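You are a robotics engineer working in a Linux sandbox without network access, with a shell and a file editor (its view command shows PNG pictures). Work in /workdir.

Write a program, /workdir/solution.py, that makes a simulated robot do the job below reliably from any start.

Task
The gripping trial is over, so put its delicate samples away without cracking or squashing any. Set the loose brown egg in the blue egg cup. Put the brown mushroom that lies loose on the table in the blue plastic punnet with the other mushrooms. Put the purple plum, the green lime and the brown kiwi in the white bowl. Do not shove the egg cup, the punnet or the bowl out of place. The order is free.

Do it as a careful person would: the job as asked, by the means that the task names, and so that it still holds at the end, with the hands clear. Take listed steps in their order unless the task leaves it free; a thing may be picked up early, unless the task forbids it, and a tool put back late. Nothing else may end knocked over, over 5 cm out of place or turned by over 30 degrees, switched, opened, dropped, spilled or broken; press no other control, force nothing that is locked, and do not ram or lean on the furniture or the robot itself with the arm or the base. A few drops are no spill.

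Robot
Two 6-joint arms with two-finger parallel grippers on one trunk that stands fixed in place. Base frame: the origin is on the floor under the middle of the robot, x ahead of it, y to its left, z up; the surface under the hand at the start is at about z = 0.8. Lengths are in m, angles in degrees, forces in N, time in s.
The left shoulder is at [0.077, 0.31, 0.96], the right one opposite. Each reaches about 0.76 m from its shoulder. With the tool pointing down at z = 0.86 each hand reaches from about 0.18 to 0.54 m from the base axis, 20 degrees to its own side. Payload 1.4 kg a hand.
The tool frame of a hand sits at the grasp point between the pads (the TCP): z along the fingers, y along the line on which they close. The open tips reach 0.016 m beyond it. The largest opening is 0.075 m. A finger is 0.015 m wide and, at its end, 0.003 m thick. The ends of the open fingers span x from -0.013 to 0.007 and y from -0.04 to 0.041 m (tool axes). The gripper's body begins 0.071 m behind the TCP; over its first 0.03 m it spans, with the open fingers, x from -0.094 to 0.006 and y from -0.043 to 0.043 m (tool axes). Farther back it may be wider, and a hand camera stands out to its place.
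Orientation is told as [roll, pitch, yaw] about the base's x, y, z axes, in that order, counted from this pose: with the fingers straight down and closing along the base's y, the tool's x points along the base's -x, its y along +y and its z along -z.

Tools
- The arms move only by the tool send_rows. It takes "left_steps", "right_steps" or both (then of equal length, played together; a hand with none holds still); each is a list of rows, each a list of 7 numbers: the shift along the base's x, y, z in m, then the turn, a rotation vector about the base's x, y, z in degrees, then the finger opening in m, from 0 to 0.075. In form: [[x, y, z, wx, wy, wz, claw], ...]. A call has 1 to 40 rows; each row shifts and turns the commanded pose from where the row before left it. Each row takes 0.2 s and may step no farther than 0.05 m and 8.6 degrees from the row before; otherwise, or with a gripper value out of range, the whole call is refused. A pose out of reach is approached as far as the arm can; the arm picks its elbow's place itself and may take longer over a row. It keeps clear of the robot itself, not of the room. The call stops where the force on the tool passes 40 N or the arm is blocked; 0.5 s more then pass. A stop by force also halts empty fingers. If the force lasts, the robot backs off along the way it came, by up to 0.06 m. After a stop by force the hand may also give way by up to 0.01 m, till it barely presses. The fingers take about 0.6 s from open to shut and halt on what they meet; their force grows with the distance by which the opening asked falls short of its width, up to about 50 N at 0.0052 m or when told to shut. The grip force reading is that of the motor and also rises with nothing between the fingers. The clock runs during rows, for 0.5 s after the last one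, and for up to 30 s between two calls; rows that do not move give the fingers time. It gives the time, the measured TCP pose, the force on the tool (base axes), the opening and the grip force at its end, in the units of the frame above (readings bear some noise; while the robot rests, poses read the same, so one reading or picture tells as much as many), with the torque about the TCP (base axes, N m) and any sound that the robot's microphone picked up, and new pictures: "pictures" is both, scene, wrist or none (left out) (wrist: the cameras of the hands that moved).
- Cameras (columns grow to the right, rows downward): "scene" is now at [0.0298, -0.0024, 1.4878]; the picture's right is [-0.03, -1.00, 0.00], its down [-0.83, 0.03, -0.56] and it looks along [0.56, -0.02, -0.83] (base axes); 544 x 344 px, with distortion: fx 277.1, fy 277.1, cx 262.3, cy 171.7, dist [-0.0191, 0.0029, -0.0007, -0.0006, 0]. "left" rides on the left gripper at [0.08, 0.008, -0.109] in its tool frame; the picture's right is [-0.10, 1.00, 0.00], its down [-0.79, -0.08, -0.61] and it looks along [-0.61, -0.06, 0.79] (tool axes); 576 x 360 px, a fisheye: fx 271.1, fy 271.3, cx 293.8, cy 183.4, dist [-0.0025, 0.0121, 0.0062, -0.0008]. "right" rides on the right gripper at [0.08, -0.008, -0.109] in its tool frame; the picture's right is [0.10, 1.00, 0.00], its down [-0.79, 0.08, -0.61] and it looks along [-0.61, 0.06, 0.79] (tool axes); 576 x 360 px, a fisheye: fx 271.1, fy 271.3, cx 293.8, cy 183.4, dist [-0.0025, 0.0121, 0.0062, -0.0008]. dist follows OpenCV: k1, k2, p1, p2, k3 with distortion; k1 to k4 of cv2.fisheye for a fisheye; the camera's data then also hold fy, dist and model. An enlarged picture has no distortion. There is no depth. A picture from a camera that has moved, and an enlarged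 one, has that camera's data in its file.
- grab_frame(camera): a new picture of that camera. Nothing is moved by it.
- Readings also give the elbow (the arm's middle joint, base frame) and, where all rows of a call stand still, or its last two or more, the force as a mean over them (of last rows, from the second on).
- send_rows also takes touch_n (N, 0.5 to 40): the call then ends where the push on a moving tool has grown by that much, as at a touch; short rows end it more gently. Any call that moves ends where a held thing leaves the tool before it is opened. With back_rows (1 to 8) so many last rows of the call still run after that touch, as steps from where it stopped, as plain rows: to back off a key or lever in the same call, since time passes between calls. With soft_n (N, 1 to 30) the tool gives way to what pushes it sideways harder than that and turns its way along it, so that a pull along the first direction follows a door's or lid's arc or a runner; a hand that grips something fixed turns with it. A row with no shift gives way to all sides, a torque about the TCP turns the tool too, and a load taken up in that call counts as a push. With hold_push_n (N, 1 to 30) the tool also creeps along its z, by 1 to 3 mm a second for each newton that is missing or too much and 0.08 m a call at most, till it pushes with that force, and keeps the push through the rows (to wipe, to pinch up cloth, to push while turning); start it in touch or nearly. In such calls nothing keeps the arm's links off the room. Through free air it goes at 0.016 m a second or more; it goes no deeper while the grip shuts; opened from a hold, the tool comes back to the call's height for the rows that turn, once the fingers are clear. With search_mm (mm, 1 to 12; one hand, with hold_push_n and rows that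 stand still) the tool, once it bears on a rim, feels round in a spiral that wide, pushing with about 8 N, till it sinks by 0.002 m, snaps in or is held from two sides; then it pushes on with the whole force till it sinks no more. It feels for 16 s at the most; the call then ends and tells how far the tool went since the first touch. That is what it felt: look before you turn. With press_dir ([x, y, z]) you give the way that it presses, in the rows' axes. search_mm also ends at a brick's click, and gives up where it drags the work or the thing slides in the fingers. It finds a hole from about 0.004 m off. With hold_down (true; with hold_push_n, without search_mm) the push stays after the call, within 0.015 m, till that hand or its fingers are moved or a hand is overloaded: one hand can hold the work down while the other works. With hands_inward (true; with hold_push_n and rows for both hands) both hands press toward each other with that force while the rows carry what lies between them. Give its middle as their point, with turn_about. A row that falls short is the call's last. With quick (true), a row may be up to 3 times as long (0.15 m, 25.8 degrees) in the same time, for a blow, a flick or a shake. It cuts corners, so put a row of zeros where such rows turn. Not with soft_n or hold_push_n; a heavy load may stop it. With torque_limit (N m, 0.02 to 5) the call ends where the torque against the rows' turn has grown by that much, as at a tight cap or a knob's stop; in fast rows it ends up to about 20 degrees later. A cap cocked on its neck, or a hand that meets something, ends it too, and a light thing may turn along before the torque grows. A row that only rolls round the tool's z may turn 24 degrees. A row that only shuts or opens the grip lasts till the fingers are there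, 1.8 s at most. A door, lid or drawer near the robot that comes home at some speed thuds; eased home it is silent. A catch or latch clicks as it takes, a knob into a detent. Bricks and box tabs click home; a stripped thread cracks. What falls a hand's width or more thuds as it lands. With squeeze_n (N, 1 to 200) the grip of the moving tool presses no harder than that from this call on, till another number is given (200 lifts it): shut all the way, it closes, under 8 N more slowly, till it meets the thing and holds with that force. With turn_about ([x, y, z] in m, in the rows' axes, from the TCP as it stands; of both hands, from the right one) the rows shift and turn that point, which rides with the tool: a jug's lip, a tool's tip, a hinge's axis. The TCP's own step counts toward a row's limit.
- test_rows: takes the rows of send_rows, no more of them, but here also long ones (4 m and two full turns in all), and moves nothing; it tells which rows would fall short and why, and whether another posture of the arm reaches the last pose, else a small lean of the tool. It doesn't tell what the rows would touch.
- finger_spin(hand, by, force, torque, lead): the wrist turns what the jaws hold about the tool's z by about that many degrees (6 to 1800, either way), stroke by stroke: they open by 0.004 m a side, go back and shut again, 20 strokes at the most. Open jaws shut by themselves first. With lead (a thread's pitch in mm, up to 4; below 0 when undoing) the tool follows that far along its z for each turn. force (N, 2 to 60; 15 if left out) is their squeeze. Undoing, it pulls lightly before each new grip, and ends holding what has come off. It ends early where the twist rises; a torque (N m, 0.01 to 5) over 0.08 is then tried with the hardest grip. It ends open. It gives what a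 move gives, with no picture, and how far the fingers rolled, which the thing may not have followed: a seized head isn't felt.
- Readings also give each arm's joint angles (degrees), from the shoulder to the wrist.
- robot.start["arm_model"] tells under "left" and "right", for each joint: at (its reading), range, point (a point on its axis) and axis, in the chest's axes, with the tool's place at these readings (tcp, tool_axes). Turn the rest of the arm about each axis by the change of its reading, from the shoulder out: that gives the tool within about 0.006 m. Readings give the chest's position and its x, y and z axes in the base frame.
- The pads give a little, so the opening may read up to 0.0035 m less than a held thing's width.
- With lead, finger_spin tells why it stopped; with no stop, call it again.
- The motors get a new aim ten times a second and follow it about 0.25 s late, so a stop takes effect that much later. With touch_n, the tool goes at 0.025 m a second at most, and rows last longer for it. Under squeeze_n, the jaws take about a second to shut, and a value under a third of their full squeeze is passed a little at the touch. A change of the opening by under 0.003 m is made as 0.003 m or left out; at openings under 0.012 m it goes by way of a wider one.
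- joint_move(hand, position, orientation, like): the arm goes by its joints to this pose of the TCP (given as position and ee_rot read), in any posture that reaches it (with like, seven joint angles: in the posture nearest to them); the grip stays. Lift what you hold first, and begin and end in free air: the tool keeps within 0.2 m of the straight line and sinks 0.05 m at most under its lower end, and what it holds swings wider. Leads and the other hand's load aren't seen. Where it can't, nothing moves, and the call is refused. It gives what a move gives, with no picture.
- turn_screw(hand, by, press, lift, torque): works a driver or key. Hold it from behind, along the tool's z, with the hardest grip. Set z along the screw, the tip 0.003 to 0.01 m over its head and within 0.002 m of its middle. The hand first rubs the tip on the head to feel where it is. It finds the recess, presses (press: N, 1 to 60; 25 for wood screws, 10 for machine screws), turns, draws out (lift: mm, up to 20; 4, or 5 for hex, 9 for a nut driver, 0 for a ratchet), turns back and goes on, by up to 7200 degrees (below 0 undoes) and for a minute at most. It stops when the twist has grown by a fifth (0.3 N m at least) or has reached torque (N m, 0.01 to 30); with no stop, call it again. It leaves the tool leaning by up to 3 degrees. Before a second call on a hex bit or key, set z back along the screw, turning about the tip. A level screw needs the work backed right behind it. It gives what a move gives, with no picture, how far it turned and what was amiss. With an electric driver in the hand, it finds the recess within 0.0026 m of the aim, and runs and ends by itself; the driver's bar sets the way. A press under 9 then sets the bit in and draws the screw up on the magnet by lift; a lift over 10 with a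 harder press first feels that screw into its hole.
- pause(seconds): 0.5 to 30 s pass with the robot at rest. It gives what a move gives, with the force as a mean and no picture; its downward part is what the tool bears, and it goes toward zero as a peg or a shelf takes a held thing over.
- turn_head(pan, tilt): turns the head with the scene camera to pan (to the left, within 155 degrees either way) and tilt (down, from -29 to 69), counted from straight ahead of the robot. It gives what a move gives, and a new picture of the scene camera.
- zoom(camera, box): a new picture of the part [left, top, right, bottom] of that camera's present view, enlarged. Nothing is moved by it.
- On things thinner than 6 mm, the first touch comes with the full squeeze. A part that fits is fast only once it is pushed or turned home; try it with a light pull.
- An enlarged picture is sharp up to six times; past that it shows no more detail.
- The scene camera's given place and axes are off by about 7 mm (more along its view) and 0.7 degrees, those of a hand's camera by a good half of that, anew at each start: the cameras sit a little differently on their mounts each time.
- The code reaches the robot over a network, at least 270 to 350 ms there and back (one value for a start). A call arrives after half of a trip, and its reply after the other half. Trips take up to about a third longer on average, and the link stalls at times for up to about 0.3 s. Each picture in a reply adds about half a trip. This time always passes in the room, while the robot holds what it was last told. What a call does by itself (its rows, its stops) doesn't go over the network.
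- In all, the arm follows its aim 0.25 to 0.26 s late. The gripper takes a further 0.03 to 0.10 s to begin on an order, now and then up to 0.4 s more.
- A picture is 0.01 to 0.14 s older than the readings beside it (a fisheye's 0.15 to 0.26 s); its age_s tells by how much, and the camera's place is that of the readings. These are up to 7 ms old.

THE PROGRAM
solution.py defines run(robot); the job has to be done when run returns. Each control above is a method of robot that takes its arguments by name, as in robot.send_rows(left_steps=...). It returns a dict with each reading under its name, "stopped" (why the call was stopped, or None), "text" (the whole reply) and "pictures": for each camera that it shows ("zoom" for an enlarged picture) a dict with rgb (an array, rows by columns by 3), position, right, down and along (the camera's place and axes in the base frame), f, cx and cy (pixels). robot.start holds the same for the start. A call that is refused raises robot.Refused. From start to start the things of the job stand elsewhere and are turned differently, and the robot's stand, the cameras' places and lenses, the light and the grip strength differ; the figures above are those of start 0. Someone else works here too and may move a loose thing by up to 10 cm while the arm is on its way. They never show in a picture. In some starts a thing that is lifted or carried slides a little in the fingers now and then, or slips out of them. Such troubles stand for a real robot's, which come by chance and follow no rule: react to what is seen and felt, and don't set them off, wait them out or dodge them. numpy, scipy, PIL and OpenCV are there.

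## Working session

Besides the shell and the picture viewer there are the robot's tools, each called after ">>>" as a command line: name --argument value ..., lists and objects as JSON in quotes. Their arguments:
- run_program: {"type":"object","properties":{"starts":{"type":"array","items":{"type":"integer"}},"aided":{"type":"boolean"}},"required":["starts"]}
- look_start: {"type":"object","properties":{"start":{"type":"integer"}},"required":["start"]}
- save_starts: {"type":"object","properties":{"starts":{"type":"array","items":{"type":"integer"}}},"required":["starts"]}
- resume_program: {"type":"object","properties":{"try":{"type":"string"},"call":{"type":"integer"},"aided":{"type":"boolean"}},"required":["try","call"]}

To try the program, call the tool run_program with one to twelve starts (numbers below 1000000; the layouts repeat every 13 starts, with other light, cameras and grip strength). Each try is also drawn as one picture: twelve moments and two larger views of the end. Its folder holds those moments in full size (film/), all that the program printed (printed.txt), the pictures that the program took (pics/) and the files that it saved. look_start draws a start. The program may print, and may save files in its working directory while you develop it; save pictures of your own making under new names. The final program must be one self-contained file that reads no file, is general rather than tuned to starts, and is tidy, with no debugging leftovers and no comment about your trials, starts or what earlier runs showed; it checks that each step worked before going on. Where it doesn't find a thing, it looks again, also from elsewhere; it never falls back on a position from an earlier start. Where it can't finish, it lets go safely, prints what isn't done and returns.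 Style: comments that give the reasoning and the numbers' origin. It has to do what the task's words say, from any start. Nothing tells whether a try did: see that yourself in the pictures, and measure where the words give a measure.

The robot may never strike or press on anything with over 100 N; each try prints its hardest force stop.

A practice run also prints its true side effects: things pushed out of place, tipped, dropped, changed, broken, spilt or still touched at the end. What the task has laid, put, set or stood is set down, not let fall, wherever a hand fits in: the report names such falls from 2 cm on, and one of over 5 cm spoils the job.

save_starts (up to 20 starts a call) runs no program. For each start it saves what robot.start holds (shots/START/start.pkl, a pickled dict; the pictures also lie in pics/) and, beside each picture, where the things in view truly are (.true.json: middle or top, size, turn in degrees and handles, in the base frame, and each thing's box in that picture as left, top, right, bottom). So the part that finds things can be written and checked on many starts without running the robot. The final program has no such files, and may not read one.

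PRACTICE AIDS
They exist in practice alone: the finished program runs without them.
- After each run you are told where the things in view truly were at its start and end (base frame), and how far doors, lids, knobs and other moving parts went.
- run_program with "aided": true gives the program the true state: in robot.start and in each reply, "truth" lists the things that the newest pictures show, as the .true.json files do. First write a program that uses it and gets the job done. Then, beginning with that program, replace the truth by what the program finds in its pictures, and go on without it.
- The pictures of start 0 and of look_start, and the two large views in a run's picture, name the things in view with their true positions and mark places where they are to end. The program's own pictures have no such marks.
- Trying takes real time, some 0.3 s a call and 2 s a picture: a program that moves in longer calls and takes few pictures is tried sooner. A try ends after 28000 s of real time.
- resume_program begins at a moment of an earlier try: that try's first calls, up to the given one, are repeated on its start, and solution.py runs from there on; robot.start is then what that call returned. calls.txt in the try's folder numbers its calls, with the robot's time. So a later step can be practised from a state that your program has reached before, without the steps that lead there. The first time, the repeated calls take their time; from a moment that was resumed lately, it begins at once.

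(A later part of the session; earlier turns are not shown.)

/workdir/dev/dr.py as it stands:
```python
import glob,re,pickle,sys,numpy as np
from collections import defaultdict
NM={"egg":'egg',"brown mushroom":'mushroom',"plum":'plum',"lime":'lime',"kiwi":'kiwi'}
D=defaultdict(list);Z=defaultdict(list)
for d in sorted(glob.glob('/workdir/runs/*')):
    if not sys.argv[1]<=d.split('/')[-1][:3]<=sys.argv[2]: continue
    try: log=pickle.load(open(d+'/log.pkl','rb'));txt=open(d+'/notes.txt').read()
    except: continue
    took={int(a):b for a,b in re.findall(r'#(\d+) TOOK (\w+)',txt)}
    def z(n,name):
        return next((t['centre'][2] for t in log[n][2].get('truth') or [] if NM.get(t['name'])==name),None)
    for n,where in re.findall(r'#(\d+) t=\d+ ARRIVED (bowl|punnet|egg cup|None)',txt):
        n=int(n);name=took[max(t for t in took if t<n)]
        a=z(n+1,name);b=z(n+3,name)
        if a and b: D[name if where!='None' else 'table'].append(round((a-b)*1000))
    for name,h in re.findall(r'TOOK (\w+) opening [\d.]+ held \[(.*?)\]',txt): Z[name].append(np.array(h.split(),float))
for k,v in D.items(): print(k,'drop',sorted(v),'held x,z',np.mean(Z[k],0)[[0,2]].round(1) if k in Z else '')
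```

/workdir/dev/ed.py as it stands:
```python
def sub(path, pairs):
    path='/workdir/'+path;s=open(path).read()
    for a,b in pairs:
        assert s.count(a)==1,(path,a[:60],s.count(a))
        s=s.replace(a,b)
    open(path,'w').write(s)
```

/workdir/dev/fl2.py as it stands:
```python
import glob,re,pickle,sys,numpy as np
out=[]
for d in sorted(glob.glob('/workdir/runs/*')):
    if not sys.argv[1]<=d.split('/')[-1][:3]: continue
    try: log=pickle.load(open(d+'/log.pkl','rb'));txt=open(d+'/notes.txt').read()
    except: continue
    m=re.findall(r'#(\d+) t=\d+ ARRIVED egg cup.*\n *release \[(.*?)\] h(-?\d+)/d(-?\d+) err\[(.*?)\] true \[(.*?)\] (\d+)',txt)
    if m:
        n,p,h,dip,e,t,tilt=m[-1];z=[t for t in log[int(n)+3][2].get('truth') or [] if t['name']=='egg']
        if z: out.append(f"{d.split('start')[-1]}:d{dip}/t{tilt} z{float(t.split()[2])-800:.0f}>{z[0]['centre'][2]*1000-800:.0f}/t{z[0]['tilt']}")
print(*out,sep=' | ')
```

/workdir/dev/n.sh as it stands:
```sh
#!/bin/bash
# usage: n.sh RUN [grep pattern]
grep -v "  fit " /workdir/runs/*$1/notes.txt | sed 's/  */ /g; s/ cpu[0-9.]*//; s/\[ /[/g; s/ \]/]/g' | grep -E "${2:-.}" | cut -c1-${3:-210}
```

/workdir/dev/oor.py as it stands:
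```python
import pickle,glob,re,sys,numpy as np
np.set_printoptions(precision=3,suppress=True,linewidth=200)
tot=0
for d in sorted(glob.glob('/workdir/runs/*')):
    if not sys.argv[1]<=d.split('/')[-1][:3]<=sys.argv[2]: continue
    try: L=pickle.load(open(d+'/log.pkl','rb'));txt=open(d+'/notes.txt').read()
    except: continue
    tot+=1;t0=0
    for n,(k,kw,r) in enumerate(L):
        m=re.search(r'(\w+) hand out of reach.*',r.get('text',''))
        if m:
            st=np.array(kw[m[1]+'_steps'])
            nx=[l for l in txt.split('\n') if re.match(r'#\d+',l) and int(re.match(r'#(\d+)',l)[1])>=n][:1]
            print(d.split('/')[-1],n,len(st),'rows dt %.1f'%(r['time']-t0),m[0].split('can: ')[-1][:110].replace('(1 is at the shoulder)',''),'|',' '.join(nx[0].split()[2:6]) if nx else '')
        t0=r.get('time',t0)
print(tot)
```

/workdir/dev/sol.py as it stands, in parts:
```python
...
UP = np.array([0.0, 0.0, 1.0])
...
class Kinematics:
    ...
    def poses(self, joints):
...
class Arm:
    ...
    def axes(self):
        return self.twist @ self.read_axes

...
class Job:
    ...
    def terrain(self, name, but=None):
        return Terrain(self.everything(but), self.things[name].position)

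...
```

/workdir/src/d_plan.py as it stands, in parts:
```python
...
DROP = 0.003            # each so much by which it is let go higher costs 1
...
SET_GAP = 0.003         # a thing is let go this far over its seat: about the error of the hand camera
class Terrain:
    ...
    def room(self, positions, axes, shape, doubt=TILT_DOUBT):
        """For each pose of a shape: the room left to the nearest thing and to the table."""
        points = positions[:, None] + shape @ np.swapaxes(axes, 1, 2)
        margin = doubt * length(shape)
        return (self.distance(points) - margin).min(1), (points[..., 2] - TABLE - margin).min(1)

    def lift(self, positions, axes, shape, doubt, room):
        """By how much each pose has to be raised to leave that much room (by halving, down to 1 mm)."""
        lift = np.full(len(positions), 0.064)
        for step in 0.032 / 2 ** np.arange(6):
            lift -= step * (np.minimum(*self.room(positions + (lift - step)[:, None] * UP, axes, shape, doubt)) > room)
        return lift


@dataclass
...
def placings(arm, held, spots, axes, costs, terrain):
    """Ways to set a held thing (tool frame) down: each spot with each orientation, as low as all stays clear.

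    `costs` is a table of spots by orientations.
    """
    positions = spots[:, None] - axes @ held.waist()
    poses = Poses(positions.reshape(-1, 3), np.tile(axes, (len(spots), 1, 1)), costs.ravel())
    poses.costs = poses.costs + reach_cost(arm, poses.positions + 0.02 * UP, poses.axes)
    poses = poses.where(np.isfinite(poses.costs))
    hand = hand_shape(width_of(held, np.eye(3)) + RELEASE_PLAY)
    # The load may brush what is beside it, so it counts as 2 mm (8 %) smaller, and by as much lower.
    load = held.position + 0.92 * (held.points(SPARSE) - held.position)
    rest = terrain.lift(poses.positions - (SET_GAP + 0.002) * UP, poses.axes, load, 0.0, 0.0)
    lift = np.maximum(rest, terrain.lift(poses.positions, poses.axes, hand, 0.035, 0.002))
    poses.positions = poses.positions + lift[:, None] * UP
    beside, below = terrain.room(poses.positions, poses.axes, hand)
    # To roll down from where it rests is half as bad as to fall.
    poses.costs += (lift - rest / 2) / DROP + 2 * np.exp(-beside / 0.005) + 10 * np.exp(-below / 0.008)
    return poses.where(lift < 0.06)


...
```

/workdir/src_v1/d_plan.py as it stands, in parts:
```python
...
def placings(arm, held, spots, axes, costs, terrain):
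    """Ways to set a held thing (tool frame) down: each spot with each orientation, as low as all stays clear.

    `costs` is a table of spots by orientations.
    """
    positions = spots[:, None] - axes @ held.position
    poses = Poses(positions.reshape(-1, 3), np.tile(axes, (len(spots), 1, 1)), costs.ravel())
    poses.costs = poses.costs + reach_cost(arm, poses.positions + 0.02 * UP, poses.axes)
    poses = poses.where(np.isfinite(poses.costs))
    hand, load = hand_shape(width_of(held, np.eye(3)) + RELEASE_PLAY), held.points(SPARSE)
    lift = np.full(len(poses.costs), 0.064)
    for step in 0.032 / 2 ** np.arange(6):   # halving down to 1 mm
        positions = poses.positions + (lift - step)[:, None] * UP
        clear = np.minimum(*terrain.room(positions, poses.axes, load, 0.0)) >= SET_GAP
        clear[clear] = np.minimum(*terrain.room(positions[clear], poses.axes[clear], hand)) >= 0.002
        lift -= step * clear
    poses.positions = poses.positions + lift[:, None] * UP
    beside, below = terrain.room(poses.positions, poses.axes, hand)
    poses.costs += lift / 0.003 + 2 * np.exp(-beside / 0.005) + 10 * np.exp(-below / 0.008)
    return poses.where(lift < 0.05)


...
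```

>>> run_program --starts '[23,73,63,1,27,72,78,79,80,81,82,83]' --aided true

```text
start 23: the program ran to its end; ended at 290 s after 160 calls; force stops 0; side effects: brown mushroom was let fall 2 cm into its place; picture: runs/020_start23/film.png
truly, at the start (base frame, m): egg middle [0.522, 0.222, 0.819], turned 10.0 degrees; egg cup middle [0.644, 0.322, 0.831], turned -142.0 degrees; brown mushroom middle [0.531, 0.016, 0.819], turned 12.0 degrees; mushroom punnet middle [0.683, 0.07, 0.825], turned -90.0 degrees; plum middle [0.658, -0.352, 0.827]; cereal bowl middle [0.672, -0.148, 0.834], turned -166.0 degrees; lime middle [0.477, -0.215, 0.824]; kiwi middle [0.515, -0.067, 0.823]; small brown mushroom middle [0.661, 0.133, 0.82], turned 109.0 degrees; white mushroom middle [0.703, 0.105, 0.819], turned 10.0 degrees; small brown mushroom middle [0.688, 0.045, 0.82], turned 42.0 degrees; small brown mushroom middle [0.658, 0.009, 0.821], turned -50.0 degrees; white mushroom middle [0.725, 0.04, 0.818], turned -132.0 degrees
truly, at the end (base frame, m): egg middle [0.644, 0.322, 0.859], turned -35.0 degrees; egg cup middle [0.644, 0.322, 0.831], turned -142.0 degrees; brown mushroom middle [0.658, 0.07, 0.822], turned 49.0 degrees; mushroom punnet middle [0.683, 0.07, 0.825], turned -90.0 degrees; plum middle [0.669, -0.183, 0.848]; cereal bowl middle [0.672, -0.148, 0.834], turned -166.0 degrees; lime middle [0.644, -0.138, 0.843]; kiwi middle [0.698, -0.141, 0.838]
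truly, parts that move: left soft finger upper link turns from 0 (shut) to 40 (open) degrees: -0.1 at the start, -0.1 to -0.1 on the way, -0.1 at the end; left soft finger tip turns from 0 (shut) to 40 (open) degrees: -0 at the start, -0 to -0 on the way, -0 at the end; left soft finger lower link turns from 0 (shut) to 40 (open) degrees: -0.1 at the start, -0.1 to -0.1 on the way, -0.1 at the end; left soft finger root turns from 0 (shut) to 40 (open) degrees: -0.2 at the start, -0.2 to -0.2 on the way, -0.2 at the end
the mushroom is not where it was; looking again
the kiwi is in the bowl
the lime is in the bowl
the plum is in the bowl
the mushroom is in the punnet
the egg is in the egg cup

start 73: the program ran to its end; ended at 288 s after 152 calls; force stops 0; side effects: brown mushroom was let fall 3 cm into its place; picture: runs/020_start73/film.png
truly, at the start (base frame, m): egg middle [0.485, 0.422, 0.82], turned -110.0 degrees; egg cup middle [0.639, 0.302, 0.831], turned -56.0 degrees; brown mushroom middle [0.423, 0.129, 0.819], turned 17.0 degrees; mushroom punnet middle [0.59, 0.162, 0.825], turned -90.0 degrees; plum middle [0.635, -0.335, 0.827]; cereal bowl middle [0.558, -0.155, 0.834], turned 15.0 degrees; lime middle [0.476, -0.36, 0.824]; kiwi middle [0.439, 0.015, 0.823]; small brown mushroom middle [0.568, 0.225, 0.82], turned 109.0 degrees; small brown mushroom middle [0.565, 0.101, 0.821], turned -50.0 degrees
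truly, at the end (base frame, m): egg middle [0.64, 0.302, 0.859], turned -59.0 degrees; egg cup middle [0.64, 0.302, 0.831], turned -54.0 degrees; brown mushroom middle [0.557, 0.166, 0.822], turned 44.0 degrees; mushroom punnet middle [0.59, 0.162, 0.825], turned -90.0 degrees; plum middle [0.448, -0.154, 0.853]; cereal bowl middle [0.481, -0.178, 0.834], turned 16.0 degrees; lime middle [0.458, -0.208, 0.845]; kiwi middle [0.499, -0.167, 0.835]; force gauge middle [0.561, -0.88, 1.042], slid to -0.0 (shut 0.0, open 0.065)
truly, parts that move: force gauge slides from 0 (shut) to 65 (open) mm: -0 at the start, -0 to -0 on the way, -0 at the end; left soft finger upper link turns from 0 (shut) to 40 (open) degrees: -0.1 at the start, -0.1 to -0.1 on the way, -0.1 at the end; left soft finger tip turns from 0 (shut) to 40 (open) degrees: -0 at the start, -0 to -0 on the way, -0 at the end; left soft finger lower link turns from 0 (shut) to 40 (open) degrees: -0.1 at the start, -0.1 to -0.1 on the way, -0.1 at the end; left soft finger root turns from 0 (shut) to 40 (open) degrees: -0.2 at the start, -0.2 to -0.2 on the way, -0.2 at the end; air pump switch slides from 0 (shut) to 16 (open) mm: 0 at the start, 0 to 0 on the way, 0 at the end; right soft finger tip turns from 0 (shut) to 40 (open) degrees: -0 at the start, -0 to -0 on the way, -0 at the end; right soft finger upper link turns from 0 (shut) to 40 (open) degrees: -0.1 at the start, -0.1 to -0.1 on the way, -0.1 at the end
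the bowl is not where it was; looking again
the kiwi is in the bowl
the lime is in the bowl
the plum is in the bowl
the mushroom is in the punnet
the egg is in the egg cup

start 63: the program ran to its end; ended at 264 s after 146 calls; force stops 0; side effects: none; picture: runs/020_start63/film.png
truly, at the start (base frame, m): egg middle [0.613, 0.182, 0.825], turned -68.0 degrees; egg cup middle [0.6, 0.29, 0.831], turned 50.0 degrees; brown mushroom middle [0.474, 0.111, 0.819], turned -130.0 degrees; mushroom punnet middle [0.588, 0.069, 0.825], turned -90.0 degrees; plum middle [0.561, -0.411, 0.827]; cereal bowl middle [0.578, -0.16, 0.834], turned -90.0 degrees; lime middle [0.456, -0.344, 0.824]; kiwi middle [0.448, -0.156, 0.823]; small brown mushroom middle [0.566, 0.132, 0.82], turned 109.0 degrees; white mushroom middle [0.608, 0.104, 0.819], turned 10.0 degrees; small brown mushroom middle [0.593, 0.045, 0.82], turned 43.0 degrees; small brown mushroom middle [0.562, 0.008, 0.821], turned -50.0 degrees; white mushroom middle [0.63, 0.039, 0.818], turned -133.0 degrees
truly, at the end (base frame, m): egg middle [0.6, 0.29, 0.868], turned -3.0 degrees; egg cup middle [0.6, 0.29, 0.831], turned 50.0 degrees; brown mushroom middle [0.564, 0.098, 0.823], turned -137.0 degrees; mushroom punnet middle [0.588, 0.068, 0.825], turned -90.0 degrees; plum middle [0.581, -0.197, 0.847]; cereal bowl middle [0.578, -0.16, 0.834], turned -90.0 degrees; lime middle [0.542, -0.163, 0.849]; kiwi middle [0.597, -0.149, 0.835]; force gauge middle [0.511, -0.93, 1.042], slid to -0.0 (shut 0.0, open 0.065)
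truly, parts that move: left soft finger upper link turns from 0 (shut) to 40 (open) degrees: -0.1 at the start, -0.1 to -0.1 on the way, -0.1 at the end; left soft finger tip turns from 0 (shut) to 40 (open) degrees: -0 at the start, -0 to -0 on the way, -0 at the end; left soft finger lower link turns from 0 (shut) to 40 (open) degrees: -0.1 at the start, -0.1 to -0.1 on the way, -0.1 at the end; left soft finger root turns from 0 (shut) to 40 (open) degrees: -0.2 at the start, -0.2 to -0.2 on the way, -0.2 at the end; air pump switch slides from 0 (shut) to 16 (open) mm: 0 at the start, 0 to 0 on the way, 0 at the end; right soft finger tip turns from 0 (shut) to 40 (open) degrees: -0 at the start, -0 to -0 on the way, -0 at the end; right soft finger upper link turns from 0 (shut) to 40 (open) degrees: -0.1 at the start, -0.1 to -0.1 on the way, -0.1 at the end; right soft finger lower link turns from 0 (shut) to 40 (open) degrees: -0.1 at the start, -0.1 to -0.1 on the way, -0.1 at the end
the kiwi is in the bowl
the lime is in the bowl
the plum is in the bowl
the mushroom is in the punnet
the egg is in the egg cup

start 1: the program ran to its end; ended at 262 s after 144 calls; force stops 0; side effects: brown mushroom was let fall 3 cm into its place; picture: runs/020_start1/film.png
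truly, at the start (base frame, m): egg middle [0.606, 0.235, 0.819], turned 65.0 degrees; egg cup middle [0.597, 0.389, 0.831], turned -69.0 degrees; brown mushroom middle [0.554, 0.007, 0.819], turned 30.0 degrees; mushroom punnet middle [0.687, 0.12, 0.825], turned -90.0 degrees; plum middle [0.641, -0.36, 0.827]; cereal bowl middle [0.677, -0.11, 0.834], turned -90.0 degrees; lime middle [0.586, -0.282, 0.824]; kiwi middle [0.502, -0.09, 0.823]; small brown mushroom middle [0.665, 0.183, 0.82], turned 109.0 degrees; white mushroom middle [0.707, 0.155, 0.819], turned 10.0 degrees; small brown mushroom middle [0.662, 0.059, 0.821], turned -50.0 degrees; small brown mushroom middle [0.692, 0.095, 0.82], turned 42.0 degrees; white mushroom middle [0.729, 0.09, 0.818], turned -132.0 degrees
truly, at the end (base frame, m): egg middle [0.597, 0.39, 0.859], turned -36.0 degrees; egg cup middle [0.597, 0.39, 0.831], turned -69.0 degrees; brown mushroom middle [0.653, 0.122, 0.822], turned 61.0 degrees; mushroom punnet middle [0.687, 0.12, 0.825], turned -90.0 degrees; plum middle [0.665, -0.07, 0.861]; cereal bowl middle [0.677, -0.11, 0.834], turned -90.0 degrees; lime middle [0.646, -0.116, 0.846]; kiwi middle [0.699, -0.102, 0.836]; force gauge middle [0.611, -0.88, 1.042], slid to -0.0 (shut 0.0, open 0.065)
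truly, parts that move: left soft finger upper link turns from 0 (shut) to 40 (open) degrees: -0.1 at the start, -0.1 to -0.1 on the way, -0.1 at the end; left soft finger tip turns from 0 (shut) to 40 (open) degrees: -0 at the start, -0 to -0 on the way, -0 at the end; left soft finger lower link turns from 0 (shut) to 40 (open) degrees: -0.1 at the start, -0.1 to -0.1 on the way, -0.1 at the end; left soft finger root turns from 0 (shut) to 40 (open) degrees: -0.2 at the start, -0.2 to -0.2 on the way, -0.2 at the end; right soft finger tip turns from 0 (shut) to 40 (open) degrees: -0 at the start, -0 to -0 on the way, -0 at the end; right soft finger upper link turns from 0 (shut) to 40 (open) degrees: -0.1 at the start, -0.1 to -0.1 on the way, -0.1 at the end; right soft finger lower link turns from 0 (shut) to 40 (open) degrees: -0.1 at the start, -0.1 to -0.1 on the way, -0.1 at the end; right soft finger root turns from 0 (shut) to 40 (open) degrees: -0.2 at the start, -0.2 to -0.2 on the way, -0.2 at the end
the kiwi is in the bowl
the lime is in the bowl
the plum is in the bowl
the mushroom is in the punnet
the egg is in the egg cup

start 27: the program ran to its end; ended at 272 s after 156 calls; force stops 0; side effects: none; picture: runs/020_start27/film.png
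truly, at the start (base frame, m): egg middle [0.606, 0.235, 0.819], turned 65.0 degrees; egg cup middle [0.597, 0.389, 0.831], turned -69.0 degrees; brown mushroom middle [0.554, 0.007, 0.819], turned 30.0 degrees; mushroom punnet middle [0.687, 0.12, 0.825], turned -90.0 degrees; plum middle [0.641, -0.36, 0.827]; cereal bowl middle [0.677, -0.11, 0.834], turned -90.0 degrees; lime middle [0.586, -0.282, 0.824]; kiwi middle [0.502, -0.09, 0.823]; small brown mushroom middle [0.665, 0.183, 0.82], turned 109.0 degrees; white mushroom middle [0.707, 0.155, 0.819], turned 10.0 degrees; small brown mushroom middle [0.662, 0.059, 0.821], turned -50.0 degrees; small brown mushroom middle [0.692, 0.095, 0.82], turned 42.0 degrees; white mushroom middle [0.729, 0.09, 0.818], turned -132.0 degrees
truly, at the end (base frame, m): egg middle [0.597, 0.389, 0.859], turned -37.0 degrees; egg cup middle [0.597, 0.389, 0.831], turned -70.0 degrees; brown mushroom middle [0.654, 0.119, 0.822], turned 61.0 degrees; mushroom punnet middle [0.687, 0.12, 0.825], turned -90.0 degrees; plum middle [0.659, -0.147, 0.862]; cereal bowl middle [0.677, -0.11, 0.834], turned -90.0 degrees; lime middle [0.717, -0.105, 0.861]; kiwi middle [0.666, -0.108, 0.831]; force gauge middle [0.611, -0.88, 1.042], slid to -0.0 (shut 0.0, open 0.065)
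truly, parts that move: gauge power key slides from 0 (shut) to 2 (open) mm: -0 at the start, -0 to -0 on the way, -0 at the end; force gauge slides from 0 (shut) to 65 (open) mm: -0 at the start, -0 to -0 on the way, -0 at the end; left soft finger upper link turns from 0 (shut) to 40 (open) degrees: -0.1 at the start, -0.1 to -0.1 on the way, -0.1 at the end; left soft finger tip turns from 0 (shut) to 40 (open) degrees: -0 at the start, -0 to -0 on the way, -0 at the end; left soft finger lower link turns from 0 (shut) to 40 (open) degrees: -0.1 at the start, -0.1 to -0.1 on the way, -0.1 at the end; left soft finger root turns from 0 (shut) to 40 (open) degrees: -0.2 at the start, -0.2 to -0.2 on the way, -0.2 at the end; right soft finger tip turns from 0 (shut) to 40 (open) degrees: -0 at the start, -0 to -0 on the way, -0 at the end; air pump switch slides from 0 (shut) to 16 (open) mm: 0 at the start, 0 to 0 on the way, 0 at the end
the kiwi is in the bowl
the lime is in the bowl
the plum is in the bowl
the mushroom is in the punnet
the egg is in the egg cup

start 72: the program ran to its end; ended at 274 s after 151 calls; force stops 0; side effects: brown mushroom was let fall 3 cm into its place; picture: runs/020_start72/film.png
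truly, at the start (base frame, m): egg middle [0.492, 0.46, 0.82], turned -160.0 degrees; egg cup middle [0.627, 0.36, 0.831], turned 133.0 degrees; brown mushroom middle [0.502, 0.121, 0.819], turned -30.0 degrees; mushroom punnet middle [0.64, 0.159, 0.825], turned -90.0 degrees; plum middle [0.604, -0.227, 0.827]; cereal bowl middle [0.642, -0.065, 0.834], turned -1.0 degrees; lime middle [0.506, -0.142, 0.824]; kiwi middle [0.5, -0.037, 0.823]; small brown mushroom middle [0.618, 0.222, 0.82], turned 109.0 degrees; white mushroom middle [0.66, 0.194, 0.819], turned 10.0 degrees; small brown mushroom middle [0.615, 0.098, 0.821], turned -50.0 degrees; small brown mushroom middle [0.645, 0.134, 0.82], turned 42.0 degrees; white mushroom middle [0.682, 0.129, 0.818], turned -132.0 degrees
truly, at the end (base frame, m): egg middle [0.628, 0.36, 0.859], turned -72.0 degrees; egg cup middle [0.628, 0.36, 0.831], turned 133.0 degrees; brown mushroom middle [0.615, 0.183, 0.822], turned 63.0 degrees; mushroom punnet middle [0.64, 0.163, 0.825], turned -90.0 degrees; plum middle [0.647, -0.102, 0.847]; cereal bowl middle [0.642, -0.065, 0.834], turned -1.0 degrees; lime middle [0.61, -0.067, 0.844]; kiwi middle [0.664, -0.052, 0.837]; gauge power key middle [0.578, -0.864, 0.995], slid to -0.0 (shut 0.0, open 0.002); gauge zero key middle [0.578, -0.896, 0.995], slid to -0.0 (shut 0.0, open 0.002); force gauge middle [0.611, -0.88, 1.042], slid to -0.0 (shut 0.0, open 0.065)
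truly, parts that move: gauge power key slides from 0 (shut) to 2 (open) mm: -0 at the start, -0 to -0 on the way, -0 at the end; gauge zero key slides from 0 (shut) to 2 (open) mm: -0 at the start, -0 to -0 on the way, -0 at the end; force gauge slides from 0 (shut) to 65 (open) mm: -0 at the start, -0 to -0 on the way, -0 at the end
the kiwi is in the bowl
the lime is in the bowl
the plum is in the bowl
the mushroom is in the punnet
the egg is in the egg cup

start 78: the program ran to its end; ended at 274 s after 152 calls; force stops 0; side effects: none; picture: runs/020_start78/film.png
truly, at the start (base frame, m): egg middle [0.486, 0.345, 0.819], turned 170.0 degrees; egg cup middle [0.469, 0.204, 0.831], turned -169.0 degrees; brown mushroom middle [0.377, 0.164, 0.819], turned -33.0 degrees; mushroom punnet middle [0.578, 0.07, 0.825], turned -90.0 degrees; plum middle [0.553, -0.389, 0.827]; cereal bowl middle [0.581, -0.185, 0.834], turned 90.0 degrees; lime middle [0.442, -0.404, 0.824]; kiwi middle [0.404, -0.179, 0.823]; small brown mushroom middle [0.553, 0.009, 0.821], turned -50.0 degrees; small brown mushroom middle [0.583, 0.045, 0.82], turned 42.0 degrees; white mushroom middle [0.62, 0.04, 0.818], turned -132.0 degrees; small brown mushroom middle [0.556, 0.133, 0.82], turned 109.0 degrees
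truly, at the end (base frame, m): egg middle [0.469, 0.204, 0.859], turned 165.0 degrees; egg cup middle [0.469, 0.204, 0.831], turned -169.0 degrees; brown mushroom middle [0.551, 0.075, 0.822], turned 49.0 degrees; mushroom punnet middle [0.578, 0.07, 0.825], turned -90.0 degrees; plum middle [0.596, -0.223, 0.854]; cereal bowl middle [0.581, -0.185, 0.834], turned 90.0 degrees; lime middle [0.552, -0.2, 0.846]; kiwi middle [0.603, -0.173, 0.836]; force gauge middle [0.511, -0.93, 1.042], slid to -0.0 (shut 0.0, open 0.065)
truly, parts that move: force gauge slides from 0 (shut) to 65 (open) mm: -0 at the start, -0 to -0 on the way, -0 at the end; left soft finger upper link turns from 0 (shut) to 40 (open) degrees: -0.1 at the start, -0.1 to -0.1 on the way, -0.1 at the end; left soft finger tip turns from 0 (shut) to 40 (open) degrees: -0 at the start, -0 to -0 on the way, -0 at the end; left soft finger lower link turns from 0 (shut) to 40 (open) degrees: -0.1 at the start, -0.1 to -0.1 on the way, -0.1 at the end; left soft finger root turns from 0 (shut) to 40 (open) degrees: -0.2 at the start, -0.2 to -0.2 on the way, -0.2 at the end; air pump switch slides from 0 (shut) to 16 (open) mm: 0 at the start, 0 to 0 on the way, 0 at the end; right soft finger root turns from 0 (shut) to 40 (open) degrees: -0.2 at the start, -0.2 to -0.2 on the way, -0.2 at the end; right soft finger tip turns from 0 (shut) to 40 (open) degrees: -0 at the start, -0 to -0 on the way, -0 at the end
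the kiwi is in the bowl
the lime is in the bowl
the plum is in the bowl
the mushroom is in the punnet
the egg is in the egg cup

start 79: the program ran to its end; ended at 266 s after 151 calls; force stops 0; side effects: kiwi was let fall 4 cm into its place; picture: runs/020_start79/film.png
truly, at the start (base frame, m): egg middle [0.606, 0.235, 0.819], turned 65.0 degrees; egg cup middle [0.597, 0.389, 0.831], turned -69.0 degrees; brown mushroom middle [0.554, 0.007, 0.819], turned 30.0 degrees; mushroom punnet middle [0.687, 0.12, 0.825], turned -90.0 degrees; plum middle [0.641, -0.36, 0.827]; cereal bowl middle [0.677, -0.11, 0.834], turned -90.0 degrees; lime middle [0.586, -0.282, 0.824]; kiwi middle [0.502, -0.09, 0.823]; small brown mushroom middle [0.665, 0.183, 0.82], turned 109.0 degrees; white mushroom middle [0.707, 0.155, 0.819], turned 10.0 degrees; small brown mushroom middle [0.662, 0.059, 0.821], turned -50.0 degrees; small brown mushroom middle [0.692, 0.095, 0.82], turned 42.0 degrees; white mushroom middle [0.729, 0.09, 0.818], turned -132.0 degrees
truly, at the end (base frame, m): egg middle [0.596, 0.391, 0.859], turned -35.0 degrees; egg cup middle [0.597, 0.391, 0.831], turned -70.0 degrees; brown mushroom middle [0.661, 0.121, 0.822], turned 41.0 degrees; mushroom punnet middle [0.687, 0.12, 0.825], turned -90.0 degrees; plum middle [0.632, -0.109, 0.869]; cereal bowl middle [0.677, -0.11, 0.834], turned -90.0 degrees; lime middle [0.719, -0.103, 0.868]; kiwi middle [0.675, -0.11, 0.831]; force gauge middle [0.611, -0.88, 1.042], slid to -0.0 (shut 0.0, open 0.065)
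truly, parts that move: left soft finger upper link turns from 0 (shut) to 40 (open) degrees: -0.1 at the start, -0.1 to -0.1 on the way, -0.1 at the end; left soft finger tip turns from 0 (shut) to 40 (open) degrees: -0 at the start, -0 to -0 on the way, -0 at the end; left soft finger lower link turns from 0 (shut) to 40 (open) degrees: -0.1 at the start, -0.1 to -0.1 on the way, -0.1 at the end; left soft finger root turns from 0 (shut) to 40 (open) degrees: -0.2 at the start, -0.2 to -0.2 on the way, -0.2 at the end; air pump switch slides from 0 (shut) to 16 (open) mm: 0 at the start, 0 to 0 on the way, 0 at the end; right soft finger tip turns from 0 (shut) to 40 (open) degrees: -0 at the start, -0 to -0 on the way, -0 at the end; right soft finger lower link turns from 0 (shut) to 40 (open) degrees: -0.1 at the start, -0.1 to -0.1 on the way, -0.1 at the end; right soft finger upper link turns from 0 (shut) to 40 (open) degrees: -0.1 at the start, -0.1 to -0.1 on the way, -0.1 at the end
the kiwi is in the bowl
the lime is in the bowl
the plum is in the bowl
the mushroom is in the punnet
the egg is in the egg cup

start 80: the program ran to its end; ended at 293 s after 160 calls; force stops 0; side effects: none; picture: runs/020_start80/film.png
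truly, at the start (base frame, m): egg middle [0.507, 0.402, 0.819], turned -163.0 degrees; egg cup middle [0.618, 0.268, 0.831], turned 53.0 degrees; brown mushroom middle [0.421, 0.125, 0.819], turned -179.0 degrees; mushroom punnet middle [0.624, 0.12, 0.825], turned -90.0 degrees; plum middle [0.577, -0.343, 0.827]; cereal bowl middle [0.632, -0.064, 0.834], turned 2.0 degrees; lime middle [0.662, -0.272, 0.824]; kiwi middle [0.505, 0.064, 0.823]; small brown mushroom middle [0.599, 0.059, 0.821], turned -50.0 degrees
truly, at the end (base frame, m): egg middle [0.618, 0.267, 0.861], turned -160.0 degrees; egg cup middle [0.618, 0.267, 0.831], turned 53.0 degrees; brown mushroom middle [0.592, 0.103, 0.822], turned 144.0 degrees; mushroom punnet middle [0.624, 0.12, 0.825], turned -90.0 degrees; plum middle [0.601, -0.04, 0.856]; cereal bowl middle [0.632, -0.064, 0.834], turned 2.0 degrees; lime middle [0.609, -0.092, 0.848]; kiwi middle [0.651, -0.054, 0.835]; force gauge middle [0.561, -0.88, 1.042], slid to -0.0 (shut 0.0, open 0.065)
truly, parts that move: left soft finger upper link turns from 0 (shut) to 40 (open) degrees: -0.1 at the start, -0.1 to -0.1 on the way, -0.1 at the end; left soft finger tip turns from 0 (shut) to 40 (open) degrees: -0 at the start, -0 to -0 on the way, -0 at the end; left soft finger lower link turns from 0 (shut) to 40 (open) degrees: -0.1 at the start, -0.1 to -0.1 on the way, -0.1 at the end; left soft finger root turns from 0 (shut) to 40 (open) degrees: -0.2 at the start, -0.2 to -0.2 on the way, -0.2 at the end; right soft finger tip turns from 0 (shut) to 40 (open) degrees: -0 at the start, -0 to -0 on the way, -0 at the end; right soft finger lower link turns from 0 (shut) to 40 (open) degrees: -0.1 at the start, -0.1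 to -0.1 on the way, -0.1 at the end; right soft finger upper link turns from 0 (shut) to 40 (open) degrees: -0.1 at the start, -0.1 to -0.1 on the way, -0.1 at the end; right soft finger root turns from 0 (shut) to 40 (open) degrees: -0.2 at the start, -0.2 to -0.2 on the way, -0.2 at the end
the kiwi is in the bowl
the lime is in the bowl
the plum is in the bowl
the mushroom is in the punnet
the egg is in the egg cup

start 81: the program ran to its end; ended at 266 s after 155 calls; force stops 0; side effects: kiwi was let fall 2 cm into its place; picture: runs/020_start81/film.png
truly, at the start (base frame, m): egg middle [0.626, 0.366, 0.82], turned -94.0 degrees; egg cup middle [0.639, 0.443, 0.831], turned -119.0 degrees; brown mushroom middle [0.525, 0.214, 0.819], turned -180.0 degrees; mushroom punnet middle [0.64, 0.151, 0.825], turned -90.0 degrees; plum middle [0.664, -0.316, 0.827]; cereal bowl middle [0.63, -0.079, 0.834], turned -90.0 degrees; lime middle [0.505, -0.101, 0.824]; kiwi middle [0.513, 0.046, 0.823]; small brown mushroom middle [0.618, 0.214, 0.82], turned 109.0 degrees; white mushroom middle [0.66, 0.186, 0.819], turned 10.0 degrees; small brown mushroom middle [0.645, 0.126, 0.82], turned 42.0 degrees; small brown mushroom middle [0.615, 0.09, 0.821], turned -50.0 degrees; white mushroom middle [0.682, 0.121, 0.818], turned -132.0 degrees
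truly, at the end (base frame, m): egg middle [0.639, 0.444, 0.861], turned 133.0 degrees; egg cup middle [0.639, 0.443, 0.831], turned -118.0 degrees; brown mushroom middle [0.603, 0.154, 0.823], turned 175.0 degrees; mushroom punnet middle [0.64, 0.151, 0.825], turned -90.0 degrees; plum middle [0.606, -0.108, 0.85]; cereal bowl middle [0.63, -0.079, 0.834], turned -90.0 degrees; lime middle [0.658, -0.111, 0.857]; kiwi middle [0.627, -0.067, 0.831]; force gauge middle [0.611, -0.88, 1.042], slid to -0.0 (shut 0.0, open 0.065)
truly, parts that move: force gauge slides from 0 (shut) to 65 (open) mm: -0 at the start, -0 to -0 on the way, -0 at the end; left soft finger tip turns from 0 (shut) to 40 (open) degrees: -0 at the start, -0 to -0 on the way, -0 at the end; left soft finger upper link turns from 0 (shut) to 40 (open) degrees: -0.1 at the start, -0.1 to -0.1 on the way, -0.1 at the end; left soft finger lower link turns from 0 (shut) to 40 (open) degrees: -0.1 at the start, -0.1 to -0.1 on the way, -0.1 at the end; left soft finger root turns from 0 (shut) to 40 (open) degrees: -0.2 at the start, -0.2 to -0.2 on the way, -0.2 at the end; air pump switch slides from 0 (shut) to 16 (open) mm: 0 at the start, 0 to 0 on the way, 0 at the end
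the kiwi is in the bowl
the lime is in the bowl
the plum is in the bowl
the mushroom is in the punnet
the egg is in the egg cup

start 82: the program ran to its end; ended at 292 s after 146 calls; force stops 0; side effects: brown mushroom was let fall 2 cm into its place; picture: runs/020_start82/film.png
truly, at the start (base frame, m): egg middle [0.412, 0.438, 0.819], turned -73.0 degrees; egg cup middle [0.432, 0.351, 0.831], turned -112.0 degrees; brown mushroom middle [0.435, 0.277, 0.819], turned -5.0 degrees; mushroom punnet middle [0.54, 0.153, 0.825], turned -90.0 degrees; plum middle [0.505, -0.223, 0.827]; cereal bowl middle [0.53, -0.09, 0.834], turned 90.0 degrees; lime middle [0.468, -0.334, 0.824]; kiwi middle [0.395, 0.055, 0.823]; small brown mushroom middle [0.518, 0.216, 0.82], turned 109.0 degrees; white mushroom middle [0.56, 0.188, 0.819], turned 10.0 degrees; small brown mushroom middle [0.545, 0.128, 0.82], turned 42.0 degrees; small brown mushroom middle [0.515, 0.092, 0.821], turned -50.0 degrees; white mushroom middle [0.582, 0.123, 0.818], turned -132.0 degrees
truly, at the end (base frame, m): egg middle [0.432, 0.351, 0.868], turned -29.0 degrees; egg cup middle [0.432, 0.351, 0.831], turned -112.0 degrees; brown mushroom middle [0.516, 0.154, 0.824], turned 27.0 degrees; mushroom punnet middle [0.54, 0.153, 0.825], turned -90.0 degrees; plum middle [0.511, -0.054, 0.853]; cereal bowl middle [0.53, -0.09, 0.834], turned 90.0 degrees; lime middle [0.563, -0.07, 0.856]; kiwi middle [0.517, -0.1, 0.833]; force gauge middle [0.511, -0.88, 1.042], slid to -0.0 (shut 0.0, open 0.065)
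truly, parts that move: left soft finger upper link turns from 0 (shut) to 40 (open) degrees: -0.1 at the start, -0.1 to -0.1 on the way, -0.1 at the end; left soft finger tip turns from 0 (shut) to 40 (open) degrees: -0 at the start, -0 to -0 on the way, -0 at the end; left soft finger lower link turns from 0 (shut) to 40 (open) degrees: -0.1 at the start, -0.1 to -0.1 on the way, -0.1 at the end; left soft finger root turns from 0 (shut) to 40 (open) degrees: -0.2 at the start, -0.2 to -0.2 on the way, -0.2 at the end; force gauge slides from 0 (shut) to 65 (open) mm: -0 at the start, -0 to -0 on the way, -0 at the end
the kiwi is in the bowl
the lime is in the bowl
the plum is in the bowl
the mushroom is in the punnet
the egg is in the egg cup

start 83: the program ran to its end; ended at 279 s after 155 calls; force stops 0; side effects: brown mushroom was let fall 2 cm into its place; picture: runs/020_start83/film.png
truly, at the start (base frame, m): egg middle [0.47, 0.333, 0.819], turned 2.0 degrees; egg cup middle [0.667, 0.366, 0.831], turned 27.0 degrees; brown mushroom middle [0.497, 0.241, 0.819], turned -6.0 degrees; mushroom punnet middle [0.622, 0.17, 0.825], turned -90.0 degrees; plum middle [0.666, -0.333, 0.827]; cereal bowl middle [0.574, -0.047, 0.834], turned 67.0 degrees; lime middle [0.475, -0.242, 0.824]; kiwi middle [0.451, 0.124, 0.823]; small brown mushroom middle [0.6, 0.233, 0.82], turned 109.0 degrees; white mushroom middle [0.642, 0.205, 0.819], turned 10.0 degrees; small brown mushroom middle [0.597, 0.109, 0.821], turned -50.0 degrees; small brown mushroom middle [0.627, 0.145, 0.82], turned 42.0 degrees; white mushroom middle [0.664, 0.14, 0.818], turned -132.0 degrees
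truly, at the end (base frame, m): egg middle [0.667, 0.366, 0.859], turned -39.0 degrees; egg cup middle [0.667, 0.366, 0.831], turned 26.0 degrees; brown mushroom middle [0.589, 0.171, 0.822], turned -24.0 degrees; mushroom punnet middle [0.622, 0.17, 0.825], turned -90.0 degrees; plum middle [0.556, -0.011, 0.862]; cereal bowl middle [0.574, -0.047, 0.834], turned 67.0 degrees; lime middle [0.538, -0.058, 0.85]; kiwi middle [0.589, -0.041, 0.833]; force gauge middle [0.561, -0.83, 1.042], slid to -0.0 (shut 0.0, open 0.065)
truly, parts that move: left soft finger tip turns from 0 (shut) to 40 (open) degrees: -0 at the start, -0 to -0 on the way, -0 at the end; left soft finger upper link turns from 0 (shut) to 40 (open) degrees: -0.1 at the start, -0.1 to -0.1 on the way, -0.1 at the end; left soft finger lower link turns from 0 (shut) to 40 (open) degrees: -0.1 at the start, -0.1 to -0.1 on the way, -0.1 at the end; left soft finger root turns from 0 (shut) to 40 (open) degrees: -0.2 at the start, -0.2 to -0.2 on the way, -0.2 at the end; air pump switch slides from 0 (shut) to 16 (open) mm: 0 at the start, 0 to 0 on the way, 0 at the end; right soft finger tip turns from 0 (shut) to 40 (open) degrees: -0 at the start, -0 to -0 on the way, -0 at the end; right soft finger upper link turns from 0 (shut) to 40 (open) degrees: -0.1 at the start, -0.1 to -0.1 on the way, -0.1 at the end; right soft finger lower link turns from 0 (shut) to 40 (open) degrees: -0.1 at the start, -0.1 to -0.1 on the way, -0.1 at the end
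the kiwi is in the bowl
the lime is in the bowl
the plum is in the bowl
the mushroom is in the punnet
the egg is in the egg cup
```

```bash
cd /workdir/dev; python dr.py 020 020; ./n.sh 020_start79 "." 200 | sed -n 4,26p; for r in 81 1; do ./n.sh 020_start$r "look right bowl|ARRIVED bowl|release" 200 | head -3; done;  for r in 1 72 73 82 83; do ./n.sh 020_start$r "." 200 | grep -B1 -A1 "ARRIVED punnet"; done
```

```text
kiwi drop [5, 9, 10, 11, 12, 12, 15, 16, 17, 30, 37, 42] held x,z [-4.6  0.1]
lime drop [6, 7, 8, 8, 10, 14, 16, 16, 18, 20, 21, 23] held x,z [-4.6 -0.2]
plum drop [13, 14, 17, 18, 19, 23, 24, 24, 30, 32, 39, 40] held x,z [-5.6  0. ]
mushroom drop [15, 15, 23, 24, 26, 27, 27, 28, 28, 28, 30, 33] held x,z [-5.1 -2.4]
egg drop [8, 9, 10, 11, 11, 12, 13, 14, 14, 15, 18, 19] held x,z [-4.5  1.7]
#17 t=13 SURVEY done [] {'punnet': 5, 'bowl': 0, 'egg cup': 0}
 punnet [679.4 120.6 800.] h1/d-0 err[-7.6 0.6 0.]
 bowl [674.8 -106.1 800.] h0/d-0 err[-2.2 3.9 -0.]
 egg cup [589.2 384.3 800.] h0/d-0 err[-7.8 -4.7 -0.]
 kiwi [501.2 -87.2 822.4] h52/d1 err[-0.8 2.8 -0.6]
 lime [587. -278.4 822.9] h3/d10 err[1. 3.6 -1.1]
 plum [644.4 -356.5 824.7] h133/d10 err[3.4 3.5 -2.3]
 mushroom [550.7 8.5 823.8] h-0/d3 err[-3.3 1.5 0.]
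 egg [598. 231.7 820.7] h-20/d10 err[-8. -3.3 1.7]
 cost left kiwi 19.8
 cost right kiwi 7.1
#21 t=26 look right kiwi at[495.5 -91. 905.5][50. 17. -0.] shift[0.4 5.1 3.5] twist[1.7 -1.1 -0.] h53/d1 err[-2. -6.4 -0.9]
#25 t=29 look right kiwi at[494.7 -99.3 855.4][50. 14. -0.] shift[-0.7 5.9 2.3] twist[1.7 -1.5 0.4] h53/d-0 err[2.9 0.6 0.4]
#26 t=33 ARRIVED kiwi at[501.7 -91.9 822.7][50. 15. 0.]
#29 TOOK kiwi opening 0.0493 held [-5.7 0. -2.4]
#32 t=45 look right bowl at[606.2 -108.1 932.2][3. 44. -1.] shift[-6.1 7.6 4.2] twist[2. -2.4 0.6] h0/d-0 err[-3.3 5.1 -0.1] held[-5.5 0.1 -2.2] err[-2.4 4.2 -2.5]
#33 t=51 ARRIVED bowl at[641.6 -105.7 859.6][3. 44. -0.]
 release [644. -105.5 865.] h7/d-31 err[-3. 4.5 -3.] true [647. -110. 868.] None
#39 t=56 look right bowl at[617.1 -108.5 942.5][2. 45. -0.] shift[-5.1 6.7 5.8] twist[1.8 -2. 0.2] h0/d-0 err[-3.5 6.6 -0.1]
#40 inspect bowl hand 1 kiwi[-18.3 -2.7 32.3]err[-16.3 -3.7 1.3]
#44 t=65 SURVEY done ['kiwi'] {'punnet': 5, 'bowl': 1, 'egg cup': 0}
 plum [644.5 -356.5 824.8] h132/d11 err[3.5 3.5 -2.2]
 cost left lime inf
#33 t=50 ARRIVED bowl at[591.1 -54.1 867.][-33. 52. -0.]
 release [594.9 -55.4 872.2] h155/d35 err[-3.1 5.6 -0.8] true [598. -61. 873.] None
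#61 t=94 look right bowl at[619.7 -90.2 955.8][6. 51. -2.] shift[-9.7 9.5 7.9] twist[-1.3 -3.3 1.7] h0/d-0 err[-2.8 4.9 0.1] held[-6.4 -0. 2.] err[-2.7 4.5 -1.5]
#32 t=46 look right bowl at[638.4 -123.6 957.5][18. 51. 0.] shift[-21.4 -6.8 7.2] twist[1.6 -1.7 0.9] h0/d-0 err[-17.8 -9. -0.] held[-4.1 -0. -1.7] err[-17.4 -9.2 -0.2]
#33 t=53 ARRIVED bowl at[675.8 -115. 842.3][16. 52. 0.]
 release [677. -114.7 846.6] h15/d-38 err[-17. -9.7 0.6] true [694. -105. 846.] None
#110 t=191 look left punnet at[636.9 102.4 883.6][-18. 44. 0.] shift[-21.4 -15.2 -3.5] twist[-0.4 -0.7 0.2] h1/d-0 err[-24.9 -14.6 0.] held[-6.1 -0.3 1.1] err[-22.3 -15.5 -2.7]
#111 t=194 ARRIVED punnet at[637.9 102.2 850.][-18. 44. -0.]
 release [642.7 100.3 853.5] h9/d-16 err[-22.3 -15.7 -3.3] true [665. 116. 856.8] 15
#115 t=204 look left punnet at[599.6 214.3 883.2][18. 28. 0.] shift[1.9 14.1 1.1] twist[0.3 -1.3 -0.2] h2/d-0 err[-1.9 16.3 0.3] held[-7.2 -0.5 1.4] err[0.3 14. -2.4]
#118 t=210 ARRIVED punnet at[598.3 211.9 850.1][18. 28. -0.]
 release [605.1 213.6 852.3] h124/d23 err[0.1 13.6 -1.5] true [605. 200. 853.8] 30
#118 t=223 look left punnet at[555.4 161.2 879.5][-29. 19. 0.] shift[-4.5 -2.1 -6.5] twist[-1.2 0.9 1.1] h0/d-0 err[-7.7 -3.8 0.1] held[-9.8 -0.7 -2.2] err[-5.5 -5.7 -5.]
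#119 t=228 ARRIVED punnet at[554.8 156.6 848.7][-30. 20. -0.]
 release [561.8 151.7 854.1] h13/d-22 err[-6.2 -5.3 -5.7] true [568. 157. 859.8] 20
#108 t=212 look left punnet at[510.5 146.7 874.5][-19. 12. 1.] shift[-1.1 -6.8 -7.4] twist[-0. -1.4 1.4] h-1/d-0 err[-7.1 -7.9 0.] held[-7. -0.7 -0.4] err[-2.3 -7.2 -7.3]
#109 t=217 ARRIVED punnet at[506.4 148.8 843.4][-18. 12. -0.]
 release [512.7 146. 845.3] h33/d-14 err[-1.3 -5. -6.5] true [514. 151. 851.8] 12
#115 t=206 look left punnet at[597.6 164.8 869.6][-29. 27. 0.] shift[0.6 -11.3 -1.6] twist[-0.6 -1.5 3.3] h0/d-0 err[-1.9 -7.3 0.2] held[-6.5 -1.2 -2.6] err[1. -9.5 -3.9]
#116 t=210 ARRIVED punnet at[596.2 166.1 843.3][-29. 28. 0.]
 release [599.6 162.9 848.7] h-7/d-26 err[1.6 -7.1 -4.1] true [598. 170. 852.8] 22
```

```bash
cd /workdir/dev; python - <<'E'
from ed import sub
sub('src/d_plan.py',[
('''    rest = terrain.lift(poses.positions - (SET_GAP + 0.002) * UP, poses.axes, load, 0.0, 0.0)
    lift = np.maximum(rest, terrain.lift(poses.positions, poses.axes, hand, 0.035, 0.002))
    poses.positions = poses.positions + lift[:, None] * UP
    beside, below = terrain.room(poses.positions, poses.axes, hand)
    # To roll down from where it rests is half as bad as to fall.
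    poses.costs += (lift - rest / 2) / DROP + 2 * np.exp(-beside / 0.005) + 10 * np.exp(-below / 0.008)
''','''    lift = np.full(len(poses.costs), 0.064)
    for step in 0.032 / 2 ** np.arange(6):   # halving down to 1 mm
        positions = poses.positions + (lift - step)[:, None] * UP
        clear = np.minimum(*terrain.room(positions - (SET_GAP + 0.002) * UP, poses.axes, load, 0.0)) > 0
        clear[clear] = np.minimum(*terrain.room(positions[clear], poses.axes[clear], hand, 0.035)) >= 0.002
        lift -= step * clear
    poses.positions = poses.positions + lift[:, None] * UP
    beside, below = terrain.room(poses.positions, poses.axes, hand)
    poses.costs += lift / DROP + 2 * np.exp(-beside / 0.005) + 10 * np.exp(-below / 0.008)
'''),
('''
    def lift(self, positions, axes, shape, doubt, room):
        """By how much each pose has to be raised to leave that much room (by halving, down to 1 mm)."""
        lift = np.full(len(positions), 0.064)
        for step in 0.032 / 2 ** np.arange(6):
            lift -= step * (np.minimum(*self.room(positions + (lift - step)[:, None] * UP, axes, shape, doubt)) > room)
        return lift
''',''),
])
E
python plan.py | head -13| cut -c1-125; python bw2.py; python oor.py 020 020; python fl2.py 020 2>&1 | tail -14
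```

```text
0 | kiwi r6 z2 5>28 41 | lime r10 z2 5>20 56 | plum r15 z2 20>36 68 | mush l11 z-1 0>20 32 | egg l11 z5 [80 20  0]>[-123  -58
1 | kiwi r9 z2 15>52 44 | lime r11 z2 20>44 57 | plum r20 z2 35>52 84 | mush l11 z2 30>44 37 | egg l11 z5 [-25  30   0]>[-101
2 | kiwi r9 z2 45>44 41 | lime r19 z2 50>36 66 | plum r18 z2 20>60 79 | mush l12 z-1 0>28 36 | egg l10 z2 [-75  -5   0]>[-13 
3 | kiwi r11 z2 50>44 44 | lime r13 z2 15>36 61 | plum r19 z2 40>60 79 | mush l11 z-1 10>28 35 | egg l16 z5 [ 5 50  0]>[-106 
4 | kiwi r6 z2 15>28 40 | lime r11 z2 5>20 61 | plum r15 z2 10>52 70 | mush l8 z-1 0>12 29 | egg l12 z5 [15 45  0]>[118 -54  
5 | kiwi l8 z2 5>44 44 | lime r11 z2 5>36 59 | plum r15 z2 40>44 68 | mush l11 z-1 5>28 36 | egg l11 z2 [ 90 -15   0]>[16 62 
6 | kiwi r7 z2 25>44 40 | lime r11 z2 15>36 59 | plum r16 z2 35>52 70 | mush l12 z-1 0>28 35 | egg l11 z2 [-60 -10   0]>[-22 
7 | kiwi r9 z2 30>52 44 | lime r11 z2 15>36 57 | plum r19 z2 25>44 80 | mush l12 z-1 0>28 35 | egg l11 z2 [110 -25   0]>[16 6
8 | kiwi r6 z2 15>28 40 | lime r11 z2 5>36 58 | plum r15 z2 35>44 70 | mush l10 z-1 0>20 34 | egg l13 z2 [-20  45   0]>[120 -
9 | kiwi r6 z2 0>28 42 | lime r8 z2 5>12 51 | plum r14 z2 10>28 66 | mush l7 z-1 0>4 35 | egg l15 z5 [-100   30    0]>[-82 -5
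10 | kiwi r8 z2 20>52 43 | lime r10 z2 10>36 55 | plum r20 z2 40>52 82 | mush l13 z2 25>44 39 | egg l11 z2 [100 -15   0]>[ 2 
11 | kiwi r6 z2 20>44 41 | lime r10 z2 5>28 55 | plum r15 z2 20>52 68 | mush l11 z-1 5>28 33 | egg l30 z8 [ 80   5 -14]>[-111
12 | kiwi r7 z2 25>44 40 | lime r11 z2 5>28 58 | plum r16 z2 30>52 70 | mush l12 z-1 0>28 35 | egg l12 z5 [35 45  0]>[-103  -
1+0 | r[17 52] s13 [24  6 44]>34 | r[32 44] s25 [-30 -18  62]>47 | r[62 60] s13 [-12  30  74]>57 | l[-1 44] s20 [-25  10  37]>37 d=646
1+0.02 | r[17 44] s12 [-24  -6  54]>34 | r[17 60] s11 [30 12 69]>47 | r[17 60] s28 [ 12 -30  75]>55 | l[-1 44] s11 [-30  10  39]>39 d=665
1+0.04 | r[16 52] s19 [-24  -6  59]>34 | r[16 60] s17 [ 12 -30  75]>45 | r[16 60] s17 [-6 30 76]>55 | l[ 0 52] s14 [-25  10  39]>39 d=684
1+0.06 | r[16 52] s10 [-30  -6  62]>34 | r[16 60] s11 [  0 -30  77]>45 | r[31 60] s21 [-24 -36  79]>57 | l[-15  52] s8 [-30  20  52]>52 d=703
1+0.08 | r[15 60] s11 [-24  -6  63]>34 | r[15 60] s12 [-24 -24  83]>45 | r[ 0 60] s11 [-42  18  81]>57 | l[ 1 60] s14 [-30  45  62]>62 d=722
12
1:d88/t178 z68>59/t175 | 23:d85/t176 z73>59/t176 | 27:d87/t178 z69>59/t176 | 63:d-81/t11 z79>68/t4 | 72:d83/t169 z77>59/t175 | 73:d75/t165 z78>59/t175 | 78:d84/t174 z71>59/t174 | 79:d88/t180 z67>59/t176 | 80:d84/t178 z76>61/t173 | 81:d87/t176 z74>61/t171 | 82:d-88/t4 z79>68/t6 | 83:d87/t177 z73>59/t179
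```

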